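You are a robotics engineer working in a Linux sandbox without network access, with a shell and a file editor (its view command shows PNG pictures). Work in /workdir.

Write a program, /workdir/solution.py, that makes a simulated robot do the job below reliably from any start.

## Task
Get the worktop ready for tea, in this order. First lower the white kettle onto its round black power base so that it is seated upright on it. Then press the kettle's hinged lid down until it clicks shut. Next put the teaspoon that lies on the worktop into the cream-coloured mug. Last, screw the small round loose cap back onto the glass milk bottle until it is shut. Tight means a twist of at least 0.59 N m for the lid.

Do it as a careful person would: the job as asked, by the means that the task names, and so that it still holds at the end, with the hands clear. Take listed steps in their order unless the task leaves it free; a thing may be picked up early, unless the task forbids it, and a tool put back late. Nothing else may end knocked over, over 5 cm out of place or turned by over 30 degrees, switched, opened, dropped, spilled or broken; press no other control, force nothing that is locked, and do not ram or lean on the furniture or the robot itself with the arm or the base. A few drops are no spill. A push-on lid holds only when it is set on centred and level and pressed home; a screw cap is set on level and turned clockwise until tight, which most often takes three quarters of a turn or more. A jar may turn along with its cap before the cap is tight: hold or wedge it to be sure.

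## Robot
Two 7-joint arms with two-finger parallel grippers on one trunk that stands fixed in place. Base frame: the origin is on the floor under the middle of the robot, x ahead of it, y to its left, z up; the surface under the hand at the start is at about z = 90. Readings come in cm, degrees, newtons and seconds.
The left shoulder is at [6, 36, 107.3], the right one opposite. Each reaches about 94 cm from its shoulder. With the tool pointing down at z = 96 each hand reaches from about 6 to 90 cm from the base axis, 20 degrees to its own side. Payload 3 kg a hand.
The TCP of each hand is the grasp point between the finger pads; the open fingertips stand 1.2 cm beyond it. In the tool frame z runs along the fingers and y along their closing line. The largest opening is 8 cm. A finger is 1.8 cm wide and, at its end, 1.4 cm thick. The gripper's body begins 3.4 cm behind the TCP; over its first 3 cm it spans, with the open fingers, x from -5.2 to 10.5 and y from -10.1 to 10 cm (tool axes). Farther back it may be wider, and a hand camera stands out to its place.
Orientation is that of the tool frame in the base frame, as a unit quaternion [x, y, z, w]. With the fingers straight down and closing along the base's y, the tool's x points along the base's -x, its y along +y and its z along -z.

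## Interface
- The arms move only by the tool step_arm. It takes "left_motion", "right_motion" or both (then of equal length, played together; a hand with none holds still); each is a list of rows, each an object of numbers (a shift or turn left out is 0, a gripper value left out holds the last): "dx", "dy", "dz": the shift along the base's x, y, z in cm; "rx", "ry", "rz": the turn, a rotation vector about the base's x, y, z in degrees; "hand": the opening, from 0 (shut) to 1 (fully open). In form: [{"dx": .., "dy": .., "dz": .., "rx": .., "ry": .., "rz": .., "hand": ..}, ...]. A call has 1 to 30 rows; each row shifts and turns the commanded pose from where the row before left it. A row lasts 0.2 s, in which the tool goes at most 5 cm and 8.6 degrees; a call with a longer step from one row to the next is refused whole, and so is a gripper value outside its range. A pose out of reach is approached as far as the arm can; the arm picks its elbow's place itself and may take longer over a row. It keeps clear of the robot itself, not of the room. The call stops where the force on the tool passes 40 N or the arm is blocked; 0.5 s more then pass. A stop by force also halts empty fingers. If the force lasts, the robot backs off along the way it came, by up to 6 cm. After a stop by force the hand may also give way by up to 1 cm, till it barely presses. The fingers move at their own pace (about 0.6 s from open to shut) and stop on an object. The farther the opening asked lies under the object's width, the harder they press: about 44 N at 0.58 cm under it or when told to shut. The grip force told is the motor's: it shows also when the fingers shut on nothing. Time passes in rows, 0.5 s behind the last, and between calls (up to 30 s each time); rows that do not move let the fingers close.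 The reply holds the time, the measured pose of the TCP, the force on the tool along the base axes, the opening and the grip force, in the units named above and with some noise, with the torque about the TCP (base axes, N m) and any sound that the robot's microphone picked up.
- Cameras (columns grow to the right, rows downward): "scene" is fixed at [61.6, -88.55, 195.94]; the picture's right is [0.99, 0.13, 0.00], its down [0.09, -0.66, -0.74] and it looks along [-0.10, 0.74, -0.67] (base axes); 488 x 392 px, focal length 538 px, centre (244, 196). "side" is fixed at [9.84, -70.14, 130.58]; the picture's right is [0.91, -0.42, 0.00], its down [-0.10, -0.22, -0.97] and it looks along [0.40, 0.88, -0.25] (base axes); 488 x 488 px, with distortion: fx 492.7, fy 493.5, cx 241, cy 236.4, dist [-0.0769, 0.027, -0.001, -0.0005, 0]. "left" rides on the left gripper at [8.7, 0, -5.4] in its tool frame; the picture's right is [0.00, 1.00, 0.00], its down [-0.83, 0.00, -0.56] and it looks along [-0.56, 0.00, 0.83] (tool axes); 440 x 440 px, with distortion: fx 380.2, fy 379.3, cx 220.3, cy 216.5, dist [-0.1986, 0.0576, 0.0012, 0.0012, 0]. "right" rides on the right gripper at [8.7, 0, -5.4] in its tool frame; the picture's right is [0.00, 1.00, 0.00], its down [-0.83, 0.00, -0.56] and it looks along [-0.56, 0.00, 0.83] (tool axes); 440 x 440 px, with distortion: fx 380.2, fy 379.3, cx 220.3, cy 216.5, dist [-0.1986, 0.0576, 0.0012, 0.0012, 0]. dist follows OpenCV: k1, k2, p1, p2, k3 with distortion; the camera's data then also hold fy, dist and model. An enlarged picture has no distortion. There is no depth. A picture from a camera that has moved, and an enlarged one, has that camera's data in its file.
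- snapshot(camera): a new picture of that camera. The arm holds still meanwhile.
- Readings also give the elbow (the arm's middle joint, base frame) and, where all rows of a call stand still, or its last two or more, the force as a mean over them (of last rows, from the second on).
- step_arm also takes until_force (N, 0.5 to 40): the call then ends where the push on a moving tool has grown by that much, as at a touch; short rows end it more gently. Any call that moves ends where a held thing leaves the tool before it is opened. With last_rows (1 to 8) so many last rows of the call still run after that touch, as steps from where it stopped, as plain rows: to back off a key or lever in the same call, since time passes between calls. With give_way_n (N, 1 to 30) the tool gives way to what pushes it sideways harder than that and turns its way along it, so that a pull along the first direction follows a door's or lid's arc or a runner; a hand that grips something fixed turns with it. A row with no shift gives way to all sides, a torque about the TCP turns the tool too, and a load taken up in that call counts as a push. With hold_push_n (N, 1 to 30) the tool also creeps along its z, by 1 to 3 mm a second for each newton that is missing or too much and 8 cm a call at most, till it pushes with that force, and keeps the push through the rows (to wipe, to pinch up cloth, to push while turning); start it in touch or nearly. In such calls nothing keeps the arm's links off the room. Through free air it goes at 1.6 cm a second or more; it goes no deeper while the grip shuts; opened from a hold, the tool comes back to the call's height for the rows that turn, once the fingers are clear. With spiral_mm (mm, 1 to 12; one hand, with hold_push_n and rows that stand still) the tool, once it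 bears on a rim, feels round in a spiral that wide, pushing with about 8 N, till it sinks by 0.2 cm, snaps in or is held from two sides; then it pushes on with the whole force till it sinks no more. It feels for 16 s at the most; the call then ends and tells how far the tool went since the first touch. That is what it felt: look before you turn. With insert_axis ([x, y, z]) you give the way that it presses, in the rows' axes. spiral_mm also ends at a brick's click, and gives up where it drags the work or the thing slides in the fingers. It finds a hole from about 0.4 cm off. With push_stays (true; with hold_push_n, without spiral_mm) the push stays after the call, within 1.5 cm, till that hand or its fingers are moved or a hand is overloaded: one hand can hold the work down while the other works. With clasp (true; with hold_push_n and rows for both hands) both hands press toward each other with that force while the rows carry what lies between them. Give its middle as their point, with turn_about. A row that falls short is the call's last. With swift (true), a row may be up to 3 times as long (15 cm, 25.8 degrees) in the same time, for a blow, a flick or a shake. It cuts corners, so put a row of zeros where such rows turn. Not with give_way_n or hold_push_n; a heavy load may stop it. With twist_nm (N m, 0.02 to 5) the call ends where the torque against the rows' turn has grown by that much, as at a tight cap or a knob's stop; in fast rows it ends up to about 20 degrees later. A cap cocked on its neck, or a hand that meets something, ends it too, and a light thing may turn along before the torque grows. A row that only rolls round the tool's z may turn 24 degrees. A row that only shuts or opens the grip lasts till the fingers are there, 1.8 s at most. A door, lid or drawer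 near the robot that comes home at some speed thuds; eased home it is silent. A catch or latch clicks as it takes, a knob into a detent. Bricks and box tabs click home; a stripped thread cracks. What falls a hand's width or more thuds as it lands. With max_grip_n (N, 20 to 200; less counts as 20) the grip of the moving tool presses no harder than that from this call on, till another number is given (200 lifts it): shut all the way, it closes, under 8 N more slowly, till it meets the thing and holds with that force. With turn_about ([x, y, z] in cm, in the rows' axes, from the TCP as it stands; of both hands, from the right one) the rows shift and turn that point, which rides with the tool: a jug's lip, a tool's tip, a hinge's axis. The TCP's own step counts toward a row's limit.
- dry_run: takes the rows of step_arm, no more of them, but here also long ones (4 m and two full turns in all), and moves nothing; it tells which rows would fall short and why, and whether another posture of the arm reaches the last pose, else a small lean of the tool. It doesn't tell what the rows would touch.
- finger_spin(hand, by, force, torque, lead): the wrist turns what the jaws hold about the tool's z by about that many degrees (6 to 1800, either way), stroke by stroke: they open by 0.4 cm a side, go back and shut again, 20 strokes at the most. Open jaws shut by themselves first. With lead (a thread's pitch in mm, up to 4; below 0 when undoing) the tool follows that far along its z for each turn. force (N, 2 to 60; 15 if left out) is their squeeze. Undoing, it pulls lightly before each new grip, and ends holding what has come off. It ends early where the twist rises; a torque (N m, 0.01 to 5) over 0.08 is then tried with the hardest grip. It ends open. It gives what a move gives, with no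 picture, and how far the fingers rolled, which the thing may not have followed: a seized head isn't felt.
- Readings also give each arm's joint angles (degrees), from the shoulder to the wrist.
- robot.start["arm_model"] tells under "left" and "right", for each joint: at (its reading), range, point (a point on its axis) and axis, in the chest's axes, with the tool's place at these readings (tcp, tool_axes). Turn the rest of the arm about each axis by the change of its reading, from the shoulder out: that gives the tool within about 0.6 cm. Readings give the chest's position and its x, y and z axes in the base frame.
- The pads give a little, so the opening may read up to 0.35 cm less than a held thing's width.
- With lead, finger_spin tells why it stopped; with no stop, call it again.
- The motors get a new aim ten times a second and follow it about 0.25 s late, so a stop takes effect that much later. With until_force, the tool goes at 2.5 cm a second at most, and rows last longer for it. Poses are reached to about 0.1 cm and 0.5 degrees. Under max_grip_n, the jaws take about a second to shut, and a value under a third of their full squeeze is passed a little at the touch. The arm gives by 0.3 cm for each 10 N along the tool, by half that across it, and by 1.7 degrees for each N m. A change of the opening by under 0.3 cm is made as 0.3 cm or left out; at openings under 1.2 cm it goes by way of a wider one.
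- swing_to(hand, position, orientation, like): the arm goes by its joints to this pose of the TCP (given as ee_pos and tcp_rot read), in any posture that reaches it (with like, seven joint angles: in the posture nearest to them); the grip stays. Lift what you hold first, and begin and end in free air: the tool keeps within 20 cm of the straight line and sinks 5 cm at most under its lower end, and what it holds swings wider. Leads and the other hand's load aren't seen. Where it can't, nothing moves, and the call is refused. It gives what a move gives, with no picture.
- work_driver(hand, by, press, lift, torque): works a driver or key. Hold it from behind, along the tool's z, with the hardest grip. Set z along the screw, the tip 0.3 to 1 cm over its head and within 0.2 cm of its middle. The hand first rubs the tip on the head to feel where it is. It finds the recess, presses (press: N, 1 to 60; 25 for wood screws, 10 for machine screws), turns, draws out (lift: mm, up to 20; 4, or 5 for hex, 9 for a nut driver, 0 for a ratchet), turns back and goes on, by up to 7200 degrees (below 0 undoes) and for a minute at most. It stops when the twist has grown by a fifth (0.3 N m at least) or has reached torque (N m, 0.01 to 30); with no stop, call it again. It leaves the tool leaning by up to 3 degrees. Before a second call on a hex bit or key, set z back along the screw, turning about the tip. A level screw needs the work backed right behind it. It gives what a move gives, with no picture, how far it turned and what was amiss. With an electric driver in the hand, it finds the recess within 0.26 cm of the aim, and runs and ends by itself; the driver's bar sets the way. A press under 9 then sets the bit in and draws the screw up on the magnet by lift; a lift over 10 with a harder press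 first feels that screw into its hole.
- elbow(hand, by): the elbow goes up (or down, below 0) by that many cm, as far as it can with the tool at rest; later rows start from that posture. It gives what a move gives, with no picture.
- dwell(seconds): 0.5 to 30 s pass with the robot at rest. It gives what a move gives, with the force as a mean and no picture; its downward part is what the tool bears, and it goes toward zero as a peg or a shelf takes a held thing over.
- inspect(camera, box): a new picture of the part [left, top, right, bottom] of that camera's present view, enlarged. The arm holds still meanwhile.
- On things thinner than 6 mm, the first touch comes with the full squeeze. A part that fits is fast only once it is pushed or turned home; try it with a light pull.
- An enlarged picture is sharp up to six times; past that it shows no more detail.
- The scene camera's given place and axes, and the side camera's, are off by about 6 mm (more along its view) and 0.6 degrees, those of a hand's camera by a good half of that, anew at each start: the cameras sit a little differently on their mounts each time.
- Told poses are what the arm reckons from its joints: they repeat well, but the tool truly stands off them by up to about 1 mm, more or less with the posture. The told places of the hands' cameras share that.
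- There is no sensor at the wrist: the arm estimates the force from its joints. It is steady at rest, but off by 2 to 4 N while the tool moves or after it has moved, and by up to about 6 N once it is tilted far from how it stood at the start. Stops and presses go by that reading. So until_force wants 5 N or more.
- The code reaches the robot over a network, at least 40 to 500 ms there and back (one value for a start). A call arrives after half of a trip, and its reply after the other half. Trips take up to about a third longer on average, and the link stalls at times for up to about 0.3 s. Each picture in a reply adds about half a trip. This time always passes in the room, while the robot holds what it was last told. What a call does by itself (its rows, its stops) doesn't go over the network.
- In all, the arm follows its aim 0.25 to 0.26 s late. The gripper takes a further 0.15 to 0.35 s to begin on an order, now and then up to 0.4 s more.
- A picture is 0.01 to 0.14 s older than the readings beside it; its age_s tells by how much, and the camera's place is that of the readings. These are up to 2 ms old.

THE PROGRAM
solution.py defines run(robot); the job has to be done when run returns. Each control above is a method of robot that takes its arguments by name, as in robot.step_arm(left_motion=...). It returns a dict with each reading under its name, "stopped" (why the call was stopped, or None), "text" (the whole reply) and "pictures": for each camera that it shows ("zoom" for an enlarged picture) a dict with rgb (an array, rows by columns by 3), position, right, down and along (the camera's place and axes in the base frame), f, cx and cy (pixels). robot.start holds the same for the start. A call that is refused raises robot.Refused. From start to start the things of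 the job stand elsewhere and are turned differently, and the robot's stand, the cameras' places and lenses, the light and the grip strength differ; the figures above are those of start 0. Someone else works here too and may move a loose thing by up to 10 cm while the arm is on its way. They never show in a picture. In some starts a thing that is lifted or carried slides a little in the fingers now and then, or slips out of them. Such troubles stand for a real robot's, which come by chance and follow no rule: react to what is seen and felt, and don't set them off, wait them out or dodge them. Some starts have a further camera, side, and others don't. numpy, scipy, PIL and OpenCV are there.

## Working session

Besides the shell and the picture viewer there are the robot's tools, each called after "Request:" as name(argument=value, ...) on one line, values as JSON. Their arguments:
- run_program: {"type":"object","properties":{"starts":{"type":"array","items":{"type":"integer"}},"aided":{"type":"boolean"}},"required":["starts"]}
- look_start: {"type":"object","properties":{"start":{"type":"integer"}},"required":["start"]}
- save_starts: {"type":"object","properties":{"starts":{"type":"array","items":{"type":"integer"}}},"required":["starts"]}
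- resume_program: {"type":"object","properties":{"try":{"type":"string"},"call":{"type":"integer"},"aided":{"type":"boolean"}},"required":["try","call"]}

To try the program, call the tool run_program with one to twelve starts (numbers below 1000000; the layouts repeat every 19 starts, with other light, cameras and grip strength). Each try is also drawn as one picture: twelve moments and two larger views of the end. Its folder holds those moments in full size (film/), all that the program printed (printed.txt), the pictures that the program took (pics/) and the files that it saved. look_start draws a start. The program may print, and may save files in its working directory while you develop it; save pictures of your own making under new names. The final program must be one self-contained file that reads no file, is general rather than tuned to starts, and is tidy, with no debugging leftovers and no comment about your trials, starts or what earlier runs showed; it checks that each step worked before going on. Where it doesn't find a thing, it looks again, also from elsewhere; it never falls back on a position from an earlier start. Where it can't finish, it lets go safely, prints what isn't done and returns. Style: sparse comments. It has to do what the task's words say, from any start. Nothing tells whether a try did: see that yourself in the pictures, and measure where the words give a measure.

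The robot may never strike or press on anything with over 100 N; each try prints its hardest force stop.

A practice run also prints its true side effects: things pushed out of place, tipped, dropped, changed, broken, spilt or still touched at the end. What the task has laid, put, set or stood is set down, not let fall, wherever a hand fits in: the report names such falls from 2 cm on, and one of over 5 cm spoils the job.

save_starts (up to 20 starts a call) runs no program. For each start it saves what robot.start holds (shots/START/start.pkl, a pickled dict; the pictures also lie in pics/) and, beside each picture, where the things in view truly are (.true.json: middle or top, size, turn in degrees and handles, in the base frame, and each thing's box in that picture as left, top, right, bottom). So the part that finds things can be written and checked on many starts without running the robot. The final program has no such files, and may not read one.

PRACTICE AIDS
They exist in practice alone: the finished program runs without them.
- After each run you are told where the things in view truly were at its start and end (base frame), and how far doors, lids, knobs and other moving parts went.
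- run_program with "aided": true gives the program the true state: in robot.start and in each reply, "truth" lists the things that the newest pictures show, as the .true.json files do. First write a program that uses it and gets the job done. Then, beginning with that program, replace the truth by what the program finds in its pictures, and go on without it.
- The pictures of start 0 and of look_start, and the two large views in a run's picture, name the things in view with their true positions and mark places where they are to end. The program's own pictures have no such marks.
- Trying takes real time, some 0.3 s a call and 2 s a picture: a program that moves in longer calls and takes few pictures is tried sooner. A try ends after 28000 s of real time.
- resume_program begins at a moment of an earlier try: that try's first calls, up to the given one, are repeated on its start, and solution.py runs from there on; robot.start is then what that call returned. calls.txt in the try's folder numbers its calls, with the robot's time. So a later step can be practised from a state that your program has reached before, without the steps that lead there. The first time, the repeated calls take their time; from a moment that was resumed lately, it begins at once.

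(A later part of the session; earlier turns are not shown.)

```bash
cd /workdir && cat src/d_picture.py src/e_things.py src/c_rig.py
```

```text
# ---------------------------------------------------------------- pictures

# Edges of a finger pad, as pairs of ends in the tool frame, with y counted from the pad's face.
PAD_EDGES = np.array([
    ((0.90, -0.045, 1.00), (0.90, 0.945, 1.02)), ((0.89, 1.003, 0.90), (0.89, 1.007, -0.51)),
    ((0.82, 0.909, -0.51), (-0.85, 0.901, -0.51)), ((-0.86, 0.888, -0.52), (-0.85, 0.092, -0.50)),
    ((-0.87, 0.060, -0.50), (-0.87, 0.048, 0.12)), ((-0.49, -0.111, 0.48), (0.01, -0.293, 0.54))])
FINGER_HULL = np.array([(x, y, z) for x in (-1.1, 1.1)
                        for y, z in ((-0.4, 1.2), (1.7, 1.2), (-0.4, -0.6), (1.3, -3), (3.2, -3))])


def sample(image, pixels):
    """Bilinear values of an image at pixels (..., 2)."""
    flat = pixels.reshape(-1, 2).astype(np.float32)
    padded = np.resize(flat, (len(flat) // 512 + 1, 512, 2))
    values = cv2.remap(image, padded, None, cv2.INTER_LINEAR, borderMode=cv2.BORDER_REPLICATE)
    return values.reshape((-1,) + image.shape[2:])[:len(flat)].reshape(pixels.shape[:-1] + image.shape[2:])


def blur(image, sigma):
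    return cv2.GaussianBlur(image, (0, 0), sigma)


def tensor(tones, sigma):
    """Squared gradients (xx, xy, yy) of an image without its soft shading, summed over the colours."""
    smooth = blur(tones[..., :3], sigma) - blur(tones[..., :3], 3 * sigma)
    gx, gy = (cv2.Scharr(smooth, cv2.CV_32F, *order, scale=sigma / 32) for order in ((1, 0), (0, 1)))
    return np.stack([(gx * gx).sum(-1), (gx * gy).sum(-1), (gy * gy).sum(-1)], -1)


def lattice(*steps, count=2):
    """Offsets on a regular grid; a step of zero leaves that axis out."""
    return np.array(list(itertools.product(*(np.arange(-count, count + 1) * s if s else [0.0] for s in steps))))


class Picture:
    """A picture with its camera's pose; its tones are log brightness, redness, blueness and roughness."""

    def __init__(self, data, pose):
        self.pose, self.eye = pose, place(pose)
        self.focal = np.array([data["f"], data.get("fy", data["f"])])
        self.centre = np.array([data["cx"], data["cy"]])
        self.lens = data.get("dist", [0.0] * 5)
        red, green, blue = np.log(np.moveaxis(data["rgb"], -1, 0).astype(np.float32) + 12)
        tones = np.stack([(red + 2 * green + blue) / 4, red - green, blue - (red + green) / 2], -1)
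        energy = tensor(tones, 1.0)[..., ::2].sum(-1)
        self.tones = np.dstack([tones, blur(energy / (energy + 0.016 ** 2), 1.0)])
        self.usable = np.pad(np.ones(np.array(red.shape) - 6, np.float32), 3)
        self.tensors = {}

    def pixels(self, points):
        local = (points - self.eye) @ self.pose[:3, :3]
        depth = np.maximum(local[..., 2], 0.01)
        x, y = local[..., 0] / depth, local[..., 1] / depth
        k1, k2, p1, p2, k3 = self.lens
        r2 = np.minimum(x * x + y * y, 1.5)
        gain = 1 + r2 * (k1 + r2 * (k2 + r2 * k3))
        bent = np.stack([x * gain + 2 * p1 * x * y + p2 * (r2 + 2 * x * x),
                         y * gain + 2 * p2 * x * y + p1 * (r2 + 2 * y * y)], -1)
        return np.clip(bent * self.focal + self.centre, -999, 1999)

    def scale(self, point):
        """Pixels to a centimetre at a point."""
        return self.focal[0] / norm(point - self.eye)

    def blank(self, corners):
        cv2.fillConvexPoly(self.usable, cv2.convexHull(self.pixels(corners).astype(np.int32)), 0)

    def colours(self, points):
        """Tones at points, and which of the points are in view."""
        pixels = self.pixels(points)
        return sample(self.tones, pixels), sample(self.usable, pixels)

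    def edges(self, points, tangents, width):
        """Squared gradient across and along curves at their points, and which points are in view."""
        sigma = min((0.9, 1.4, 2.2, 3.5, 5.5), key=lambda s: abs(s - width))
        if sigma not in self.tensors:
            self.tensors[sigma] = tensor(self.tones, sigma)
        pixels = self.pixels(points)
        u, v = np.moveaxis(unit(self.pixels(points + 0.05 * tangents) - pixels), -1, 0)
        xx, xy, yy = np.moveaxis(sample(self.tensors[sigma], pixels), -1, 0)
        along = np.maximum(xx * u * u + 2 * xy * u * v + yy * v * v, 0)
        return np.maximum(xx + yy - along, 0), along, sample(self.usable, pixels)

    def strength(self, poses, points, tangents, width):
        """How strong the edges are under curves set at each of the poses; made to be climbed."""
        across, _, seen = self.edges(apply(poses, points), tangents @ np.swapaxes(poses[..., :3, :3], -1, -2), width)
        return (np.log1p(across / 0.012 ** 2) * seen).sum(-1), seen.sum(-1)


def camera_pose(data):
    axes = np.array([data["right"], data["down"], data["along"]]).T
    return frame(data["position"], Rotation.from_matrix(axes).as_matrix())


def true_mount(data, mount, opening):
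    """Where a hand's camera really sits on the tool, from the finger pads in its picture."""
    ends = PAD_EDGES + [0, opening / 2, 0]
    ends = np.concatenate([ends, ends * [1, -1, 1]])
    lines = [polyline(pair, 0.12)[1:-1] for pair in ends]
    points = np.vstack(lines)
    tangents = np.vstack([np.tile(unit(b - a), (len(line), 1)) for (a, b), line in zip(ends, lines)])
    for step, count in ((0.13, 6), (0.06, 2), (0.03, 2), (0.012, 2)):
        offsets = lattice(step, step, 1.7 * step, 5 * step * (count == 2), count=count)
        trials = mount @ upright(offsets[:, :3], offsets[:, 3])
        total, seen = Picture(data, mount).strength(mount @ inv(trials), points, tangents, 25 * step + 0.6)
        mount = trials[np.argmax(total / (seen + 10))]
    return mount


class Chart:
    """Level sections through the room as the pictures show them, on a grid around a pose."""

    def __init__(self, pictures, pose, extents, density):
        self.pictures, self.pose, self.density = pictures, pose, density
        self.x, self.y = np.meshgrid(*(np.arange(-extent, extent, 1 / density) for extent in extents))
        self.sections = {}

    def section(self, height):
        """Edge directions (cosine and sine of twice the normal's angle) summed over the pictures, and their count."""
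        if height not in self.sections:
            points, total = apply(self.pose, xyz(self.x, self.y, height)), 0
            for picture in self.pictures:
                tones, seen = picture.colours(points)
                xx, xy, yy = np.moveaxis(tensor(tones, 1.0), -1, 0)
                energy = xx + yy + 0.015 ** 2
                total = total + np.array([xx - yy, 2 * xy, energy]) / energy * cv2.erode(seen, np.ones((5, 5)))
            self.sections[height] = total
        return self.sections[height]


# ---------------------------------------------------------------- what the things look like

ALL, NEAR, FAR = (0, 1), (1, 0), (-1, 0)


def arc(radius, z, facing=ALL, start=0, stop=360):
    """Rows (point, tangent, normal) of a level ring; it shows where the normal faces the eye."""
    radial = heading(np.arange(start, stop, np.clip(25 / radius, 5, 10)))
    return np.c_[radius * radial + z * UP, np.cross(UP, radial), facing[0] * radial + facing[1] * UP]


def stroke(corners, step=0.5):
    points = polyline(corners, step)
    return np.c_[points, unit(np.gradient(points, axis=0)), np.zeros_like(points)]


def disc(radius, z, centre=(0, 0)):
    return np.vstack([[*centre, z] + r * radius * heading(np.arange(0, 360, step)) for r, step in ((0.5, 60), (1, 30))])


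class Outline:
    """Fixed curves, and the contours of round walls (radius, z) and of tubes (x, y, z, radius)."""

    def __init__(self, curves, walls=(), tubes=()):
        self.curves = np.vstack(curves)
        self.walls = [stroke([(r, 0, z) for r, z in wall], 0.6) for wall in walls]
        self.tubes = [polyline(tube, 0.6) for tube in tubes]

    def trace(self, eye):
        """Points and tangents of the edges that an eye at this place sees."""
        points, tangents, normals = np.split(self.curves, 3, 1)
        shown = ((eye - points) * normals).sum(-1) >= 0
        parts = [(points[shown], tangents[shown])]
        for wall, side in itertools.product(self.walls, (-1, 1)):
            radius, z, slope = wall[:, 0], wall[:, 2], wall[:, 3] / wall[:, 5]
            cosine = (radius + slope * (eye[2] - z)) / norm(eye[:2])
            radial = heading(bearing(eye) + side * np.degrees(np.arccos(cosine.clip(-1, 1))))
            shown = np.abs(cosine) < 0.95
            parts.append((level(radius[:, None] * radial, z)[shown], unit(slope[:, None] * radial + UP)[shown]))
        for tube, side in itertools.product(self.tubes, (-1, 1)):
            along, sight = unit(np.gradient(tube[:, :3], axis=0)), unit(tube[:, :3] - eye)
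            across = np.cross(along, sight)
            shown = norm(across) > 0.45
            parts.append(((tube[:, :3] + side * tube[:, 3:] * unit(across))[shown], along[shown]))
        return [np.vstack(column) for column in zip(*parts)]


# A mark says how the tones at some points differ from the worktop's: their weighted sum should lie
# nearer to the second of its levels than to the first.
Mark = namedtuple("Mark", "points weights levels")
DARK, BLUE, RED, YELLOW, ROUGH = (-1, 0, 0, 0), (0, -0.5, 1, 0), (0, 1, 0, 0), (0, -1.2, -1.5, 0), (0, 0, 0, 1)
BUSY, PLAIN = (ROUGH, (0.1, 0.5)), (ROUGH, (0.6, 0.2))

# A kind of thing, in a frame at the middle of its foot. Its keys are level curves to search for.
Kind = namedtuple("Kind", "solid outline keys marks turns")


def lid_frame(angle):
    """The kettle lid's frame, at the middle of its underside, when it stands open by the angle."""
    return frame(HINGE, turn(LEFT, angle)) @ frame(-level(HINGE))


def kettle_kind(lid_angle):
    handle = [(7.0, 17.85), (9.5, 18.1), (11.55, 17.3), (12.35, 15.7), (12.55, 7.6), (11.2, 4.8), (8.4, 3.9)]
    handle = [(x, 0, z, 1.15) for x, z in handle]
    lid, is_open = lid_frame(lid_angle), lid_angle > 45
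    plate = apply(lid, np.vstack([disc(5.0, 0.3), disc(2.0, 0.5), [KNOB - 0.8 * UP]]))
    switch = [(*(r * heading(-60))[:2], 2.3, 1.5) for r in (9.3, 11.3)]
    solid = Solid(cylinders=[(0, 0, 7.9, 0, 6), (0, 0, 7.4, 6, 12), (0, 0, 6.8, 12, 19.7)],
                  balls=[*polyline(handle, 1.6), *np.c_[plate, np.full(len(plate), 1.3)], *switch, (-6.8, 0, 18.6, 1.3)])
    brim = arc(5.85, 0.1, (0, 0), 20, 340)
    curves = [np.c_[apply(lid, brim[:, :3]), brim[:, 3:6] @ lid[:3, :3].T, brim[:, 6:]],
              arc(7.87, 1.9, (1, 0.09)), arc(6.0, 19.17, NEAR)]
    curves += [arc(5.85, 19.5, ALL, 25, 140), arc(5.85, 19.5, ALL, 220, 335)] * is_open
    marks = [Mark(points, DARK, (0.25, 0.8)) for points in (polyline(handle, 1.0)[1:-1, :3], apply(lid, disc(4.5, 0.3)))]
    outline = Outline(curves, [[(7.75, 2), (7.15, 8), (6.05, 18.5)]], [handle])
    return Kind(solid, outline, [arc(5.85, 19.5 if is_open else 20.0)], marks, True)


def mug_kind(with_spoon):
    handle = [(x, 0, z, 0.65) for x, z in ((4.3, 7.8), (5.7, 7.9), (6.8, 6.9), (7.0, 4.6), (4.3, 2.1))]
    spoon_room = [(*point, 0.45) for r, z in ((4.5, 11), (5.2, 13.5)) for point in arc(r, z)[::4, :3]]
    solid = Solid(cylinders=[(0, 0, 4.0, 0, 9.6)],
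                  balls=[*polyline(handle, 1.2) + [0, 0, 0, 0.3], *spoon_room * with_spoon])
    outline = Outline([arc(3.9, 9.4), arc(3.55, 9.4), arc(3.8, 0.2, NEAR)], [[(3.9, 0.8), (3.9, 9)]], [handle])
    marks = [Mark(disc(3.0, 8.5), YELLOW, (0.04, 0.12)), Mark(polyline(handle, 0.5)[2:-3, :3], YELLOW, (0, 0.06))]
    return Kind(solid, outline, [arc(3.7, 9.5)], marks, True)


def bottle_kind(capped):
    solid = Solid(cylinders=[(0, 0, 3.6, 0, 10), (0, 0, 3.0, 10, 14), (0, 0, 2.3, 14, 19.2)])
    top = [arc(2.1, 19.15), arc(1.6, 19.05), arc(2.15, 18.0, NEAR)] if capped else [arc(1.8, 18.7), arc(1.9, 17.25)]
    wall = [(3.6, 0.8), (3.62, 8.3), (3.25, 10.5), (2.62, 13), (1.9, 16.5)]
    marks = [Mark(disc(1.8, 11), (0.2, -0.5, 1, 0), (-0.02, 0.04)), Mark(arc(1.9, 18.3)[:, :3], *BUSY)]
    return Kind(solid, Outline([*top, arc(2.6, 13), arc(3.5, 0.15, NEAR)], [wall]), [arc(1.9, 18.2)], marks, False)


def cap_kind():
    marks = [Mark(disc(1.9, 1.1), BLUE, (0, 0.08)), Mark(disc(1.9, 1.1), *BUSY), Mark(arc(3.8, 0)[:, :3], *PLAIN)]
    outline = Outline([arc(2.1, 1.1), arc(1.6, 1.05), arc(2.17, 0.02, NEAR)])
    return Kind(Solid(cylinders=[(0, 0, 2.2, 0, 1.2)]), outline, [arc(2.15, 0.8)], marks, False)


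def spoon_kind():
    half = np.array([(-6.95, 0.15, 0.15), (-6.3, 0.42, 0.25), (-3, 0.3, 0.65), (0, 0.2, 1.05), (1.9, 0.15, 1.2)])
    handle = np.vstack([stroke(half * [1, side, 1], 0.45) for side in (-1, 1)])
    normals, radii = heading(np.arange(5, 360, 10)), np.array([2.15, 1.45, 0])
    bowl = np.c_[[4.8, 0, 0.9] + radii * unit(radii * normals), np.cross(UP, normals), 0 * normals]
    solid = Solid(balls=[(x, 0, 0.7, 0.7) for x in range(-6, 3)] + [(4.5, 0, 0.7, 1.5), (6, 0, 0.7, 1.1)])
    flanks = [[(-8.5, 0, 0), (-7, 1.8 * s, 0), (1, 1.8 * s, 0), (4.5, 3 * s, 0), (8.5, 0, 0)] for s in (-1, 1)]
    marks = [Mark(disc(1.1, 0.7, (4.8, 0)), *BUSY), Mark(handle[:, :3] * [1, 0, 1], *BUSY),
             Mark(np.vstack([polyline(flank, 1.0) for flank in flanks]), *PLAIN)]
    return Kind(solid, Outline([handle, bowl]), [handle, bowl], marks, True)


def slab_kind(x, y, radius, height, blueness):
    """A thing with a rounded oblong top, whose corners have their centres at x and y."""
    corners = np.array([(x, y, height), (-x, y, height), (-x, -y, height), (x, -y, height)])
    rim = np.vstack([corner + radius * heading(np.linspace(0, 90, 6) + 90 * k) for k, corner in enumerate(corners)])
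    rim = stroke(np.vstack([rim, rim[:1]]), 1.0)
    solid = Solid([[(-x - a, x + a), (-y - b, y + b), (0, height + 0.3)] for a, b in ((radius, 0), (0, radius))],
                  [(*corner[:2], radius, 0, height + 0.3) for corner in corners])
    return Kind(solid, Outline([rim]), [rim], [Mark(rim[::3, :3] * [0.92, 0.92, 1], BLUE, blueness)], False)


HINGE, KNOB = np.array([6.2, 0, 19.9]), np.array([-1.3, 0, 2.7])
SPOON_GRIP, SPOON_TIP = np.array([-3.6, 0, 0.58]), np.array([7.0, 0, 1.0])
SPOON_BOWL = np.vstack([stroke([(x, side * y, z) for x, y, z in (
    (1.6, 0.17, 1.2), (2.3, 0.3, 1.12), (2.75, 0.62, 1.0), (3.4, 1.15, 0.9), (4.4, 1.45, 0.85), (5.5, 1.35, 0.9),
    (6.5, 0.85, 1.0), (6.95, 0.15, 1.0))], 0.15) for side in (-1, 1)])
SPOON_KEEL = stroke([(x, 0, z) for x, z in (
    (1.6, 1.12), (2.1, 1.0), (2.45, 0.65), (2.9, 0.33), (3.6, 0.08), (4.6, 0), (5.7, 0.15), (6.95, 0.95))], 0.06)
KINDS = {
    "basin": slab_kind(8.5, 10.2, 8.0, 14.2, (0.25, 0.75)),
    "scale": slab_kind(8.9, 6.3, 2.2, 1.7, (0.03, 0.09)),
    "timer": Kind(Solid(cylinders=[(0, 0, 3.3, 0, 6.2)]), Outline([arc(3.1, 5.3)]), [arc(3.1, 5.3)],
                  [Mark(disc(2.2, 5.9), RED, (0.25, 0.75))], False),
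    "kettle": kettle_kind(82),
    "base": Kind(Solid(cylinders=[(0, 0, 9.1, 0, 2.4)]), Outline([arc(8.95, 2.25), arc(7.9, 1.65), arc(9.0, 0.1, NEAR)]),
                 [arc(9.0, 1.8)], [Mark(disc(7.0, 1.7), DARK, (0.3, 0.9))], False),
    "mug": mug_kind(False),
    "bottle": bottle_kind(False),
    "cap": cap_kind(),
    "spoon": spoon_kind(),
}

# The room's frame lies on the worktop in the corner, with x toward the back wall and y toward the left one.
DEPTH = 72.6
FURNITURE = Solid([
    [(0, 50), (-300, 50), (-90, 200)], [(-300, 50), (0, 50), (-90, 200)],           # walls
    [(-33, 0), (-170, -55), (52, 200)], [(-29, 0), (-170, -55), (50, 200)],         # cupboard and its light
    [(-38, 0), (-170, -86), (56, 200)], [(-21, 0), (-62, 0), (58, 200)],            # its handles, shelf
    [(-10, 0), (-62, 0), (41, 200)], [(-3.5, 0), (-38.5, -34.5), (12, 21)],         # brackets, plug
    [(-22, 0), (-80, -46), (0, 17)], [(-52, 0), (-170, -110), (0, 16)]])            # crockery, draining rack
WORKTOP = Solid([[(-DEPTH - 1, 0), (-300, 0), (-90, 0.5)], [(-300, 0), (-300, 0), (-90, -8)]])
BRINK = Solid([[(-300, -DEPTH), (-300, 0), (-90, 200)]])
OVER_BASIN = Solid([[(-16, 16), (-18, 18), (0, 200)]])
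ROOM_EDGES = Outline([stroke(ends, 2.0) for ends in (
    [(-DEPTH, -105, 0), (-DEPTH, 0, 0), (-1, 0, 0)], [(-0.5, -50, 0), (-0.5, 0, 0)], [(0, -50, 0.9), (0, 0, 0.9)],
    [(0, 0, 1), (0, 0, 35)])])


# ---------------------------------------------------------------- the robot

def partner(hand):
    return HANDS[1 - HANDS.index(hand)]


class Rig:
    """The robot's controls, in poses and postures."""
    clicks = 0

    def __init__(self, robot):
        self.robot, self.read, self.arms, self.mounts = robot, dict(robot.start), {}, {}
        for hand in HANDS:
            data = self.read["pictures"][hand]
            self.arms[hand] = Arm(self.read["arm_model"][hand], np.array(self.read["chest position"]), hand == "left")
            self.mounts[hand] = true_mount(data, inv(self.pose(hand)) @ camera_pose(data), self.opening(hand))

    def call(self, name, **arguments):
        try:
            reply = getattr(self.robot, name)(**arguments)
        except self.robot.Refused as refusal:
            raise Trouble(f"{name} was refused: {refusal}") from refusal
        self.read.update(reply)
        self.clicks += "click" in str(reply.get("heard"))
        return reply

    def pose(self, hand):
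        return frame(self.read[hand + "_ee_pos"], Rotation.from_quat(self.read[hand + "_tcp_rot"]).as_matrix())

    def joints(self, hand):
        return np.array(self.read[hand + "_joint angles"], float)

    def opening(self, hand):
        return self.read[hand + "_gripper_width"]

    def twist(self, hand):
        return self.read[hand + "_wrist_torque"][2]

    def snapshot(self, hand):
        self.call("dwell", seconds=0.5)
        tool = self.pose(hand)
        picture = Picture(self.call("snapshot", camera=hand)["pictures"][hand], tool @ self.mounts[hand])
        for side in (-1, 1):
            picture.blank(apply(tool, (FINGER_HULL + [0, self.opening(hand) / 2, 0]) * [1, side, 1]))
        return picture

    def rows(self, hand, rows, **options):
        return self.call("step_arm", **{hand + "_motion": rows}, **options)

    def grip(self, hand, opening):
        self.rows(hand, [{"hand": opening / 8}, {}, {}], max_grip_n=200)

    def glide(self, hand, path, step=3.0, angle=7.0, ease=0, **options):
        """Takes the tool along a path of poses; tells why it was stopped, if it was."""
        def rows_for(poses, slow):
            return np.concatenate([poses[:1], resample(poses, step, angle, slow)])

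        path = rows_for(np.concatenate([self.pose(hand)[None], path.reshape(-1, 4, 4)]), 0)
        marks = np.linspace(0, len(path) - 1, -(-len(path) // (28 - ease)) + 1).astype(int)
        for a, b in itertools.pairwise(marks):
            poses = rows_for(path[a:b + 1], ease)
            changes = np.c_[np.diff(place(poses), axis=0), turn_between(poses[:-1], poses[1:])].round(4)
            rows = [dict(zip(("dx", "dy", "dz", "rx", "ry", "rz"), row)) for row in changes.tolist()]
            stopped = self.rows(hand, rows, **options)["stopped"]
            if stopped:
                return stopped
        return None

    def move(self, hand, path, *pace, **options):
        stopped = self.glide(hand, path, *pace, **options)
        if stopped or norm(place(self.pose(hand)) - place(path.reshape(-1, 4, 4)[-1])) > 1.5:
            raise Trouble(f"the {hand} hand did not get where it should: {stopped}")

    def roll(self, hand, angle, pace, **options):
        """Turns the tool about the upright through its TCP, and gives way a little to a push from the side."""
        tool, push = self.pose(hand), level(np.array(self.read[hand + "_force"]))
        axes = turn(UP, np.linspace(0, angle, 9)[1:]) @ tool[:3, :3]
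        self.move(hand, frame(place(tool) + 0.008 * push, axes), 1.0, pace, **options)

    def travel(self, hand, route):
        """Follows a route of postures in swings that each keep near their straight line."""
        arm = self.arms[hand]

        def straight(tips):
            return (norm(tips - np.linspace(tips[0], tips[-1], len(tips))).max() < 9
                    and tips[:, 2].min() > tips[[0, -1], 2].min() - 3)

        for a, b in itertools.pairwise(route):
            for count in itertools.count(int(np.abs(b - a).max() // 100) + 1):
                q = np.linspace(a, b, 8 * count + 1)
                if all(straight(place(arm.pose(q[8 * k:8 * k + 9]))) for k in range(count)):
                    break
            for stop, goal in zip(q[8::8], arm.pose(q[8::8])):
                reply = self.call("swing_to", hand=hand, position=place(goal).tolist(), like=stop.tolist(),
                                  orientation=Rotation.from_matrix(goal[:3, :3]).as_quat().tolist())
                meant, reached = arm.balls(np.array([stop, self.joints(hand)]), HAND_BALLS)[0]
                if reply["stopped"] or norm(reached - meant).max() > 6:
                    raise Trouble(f"the {hand} arm left its way: {reply['stopped']}")
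```

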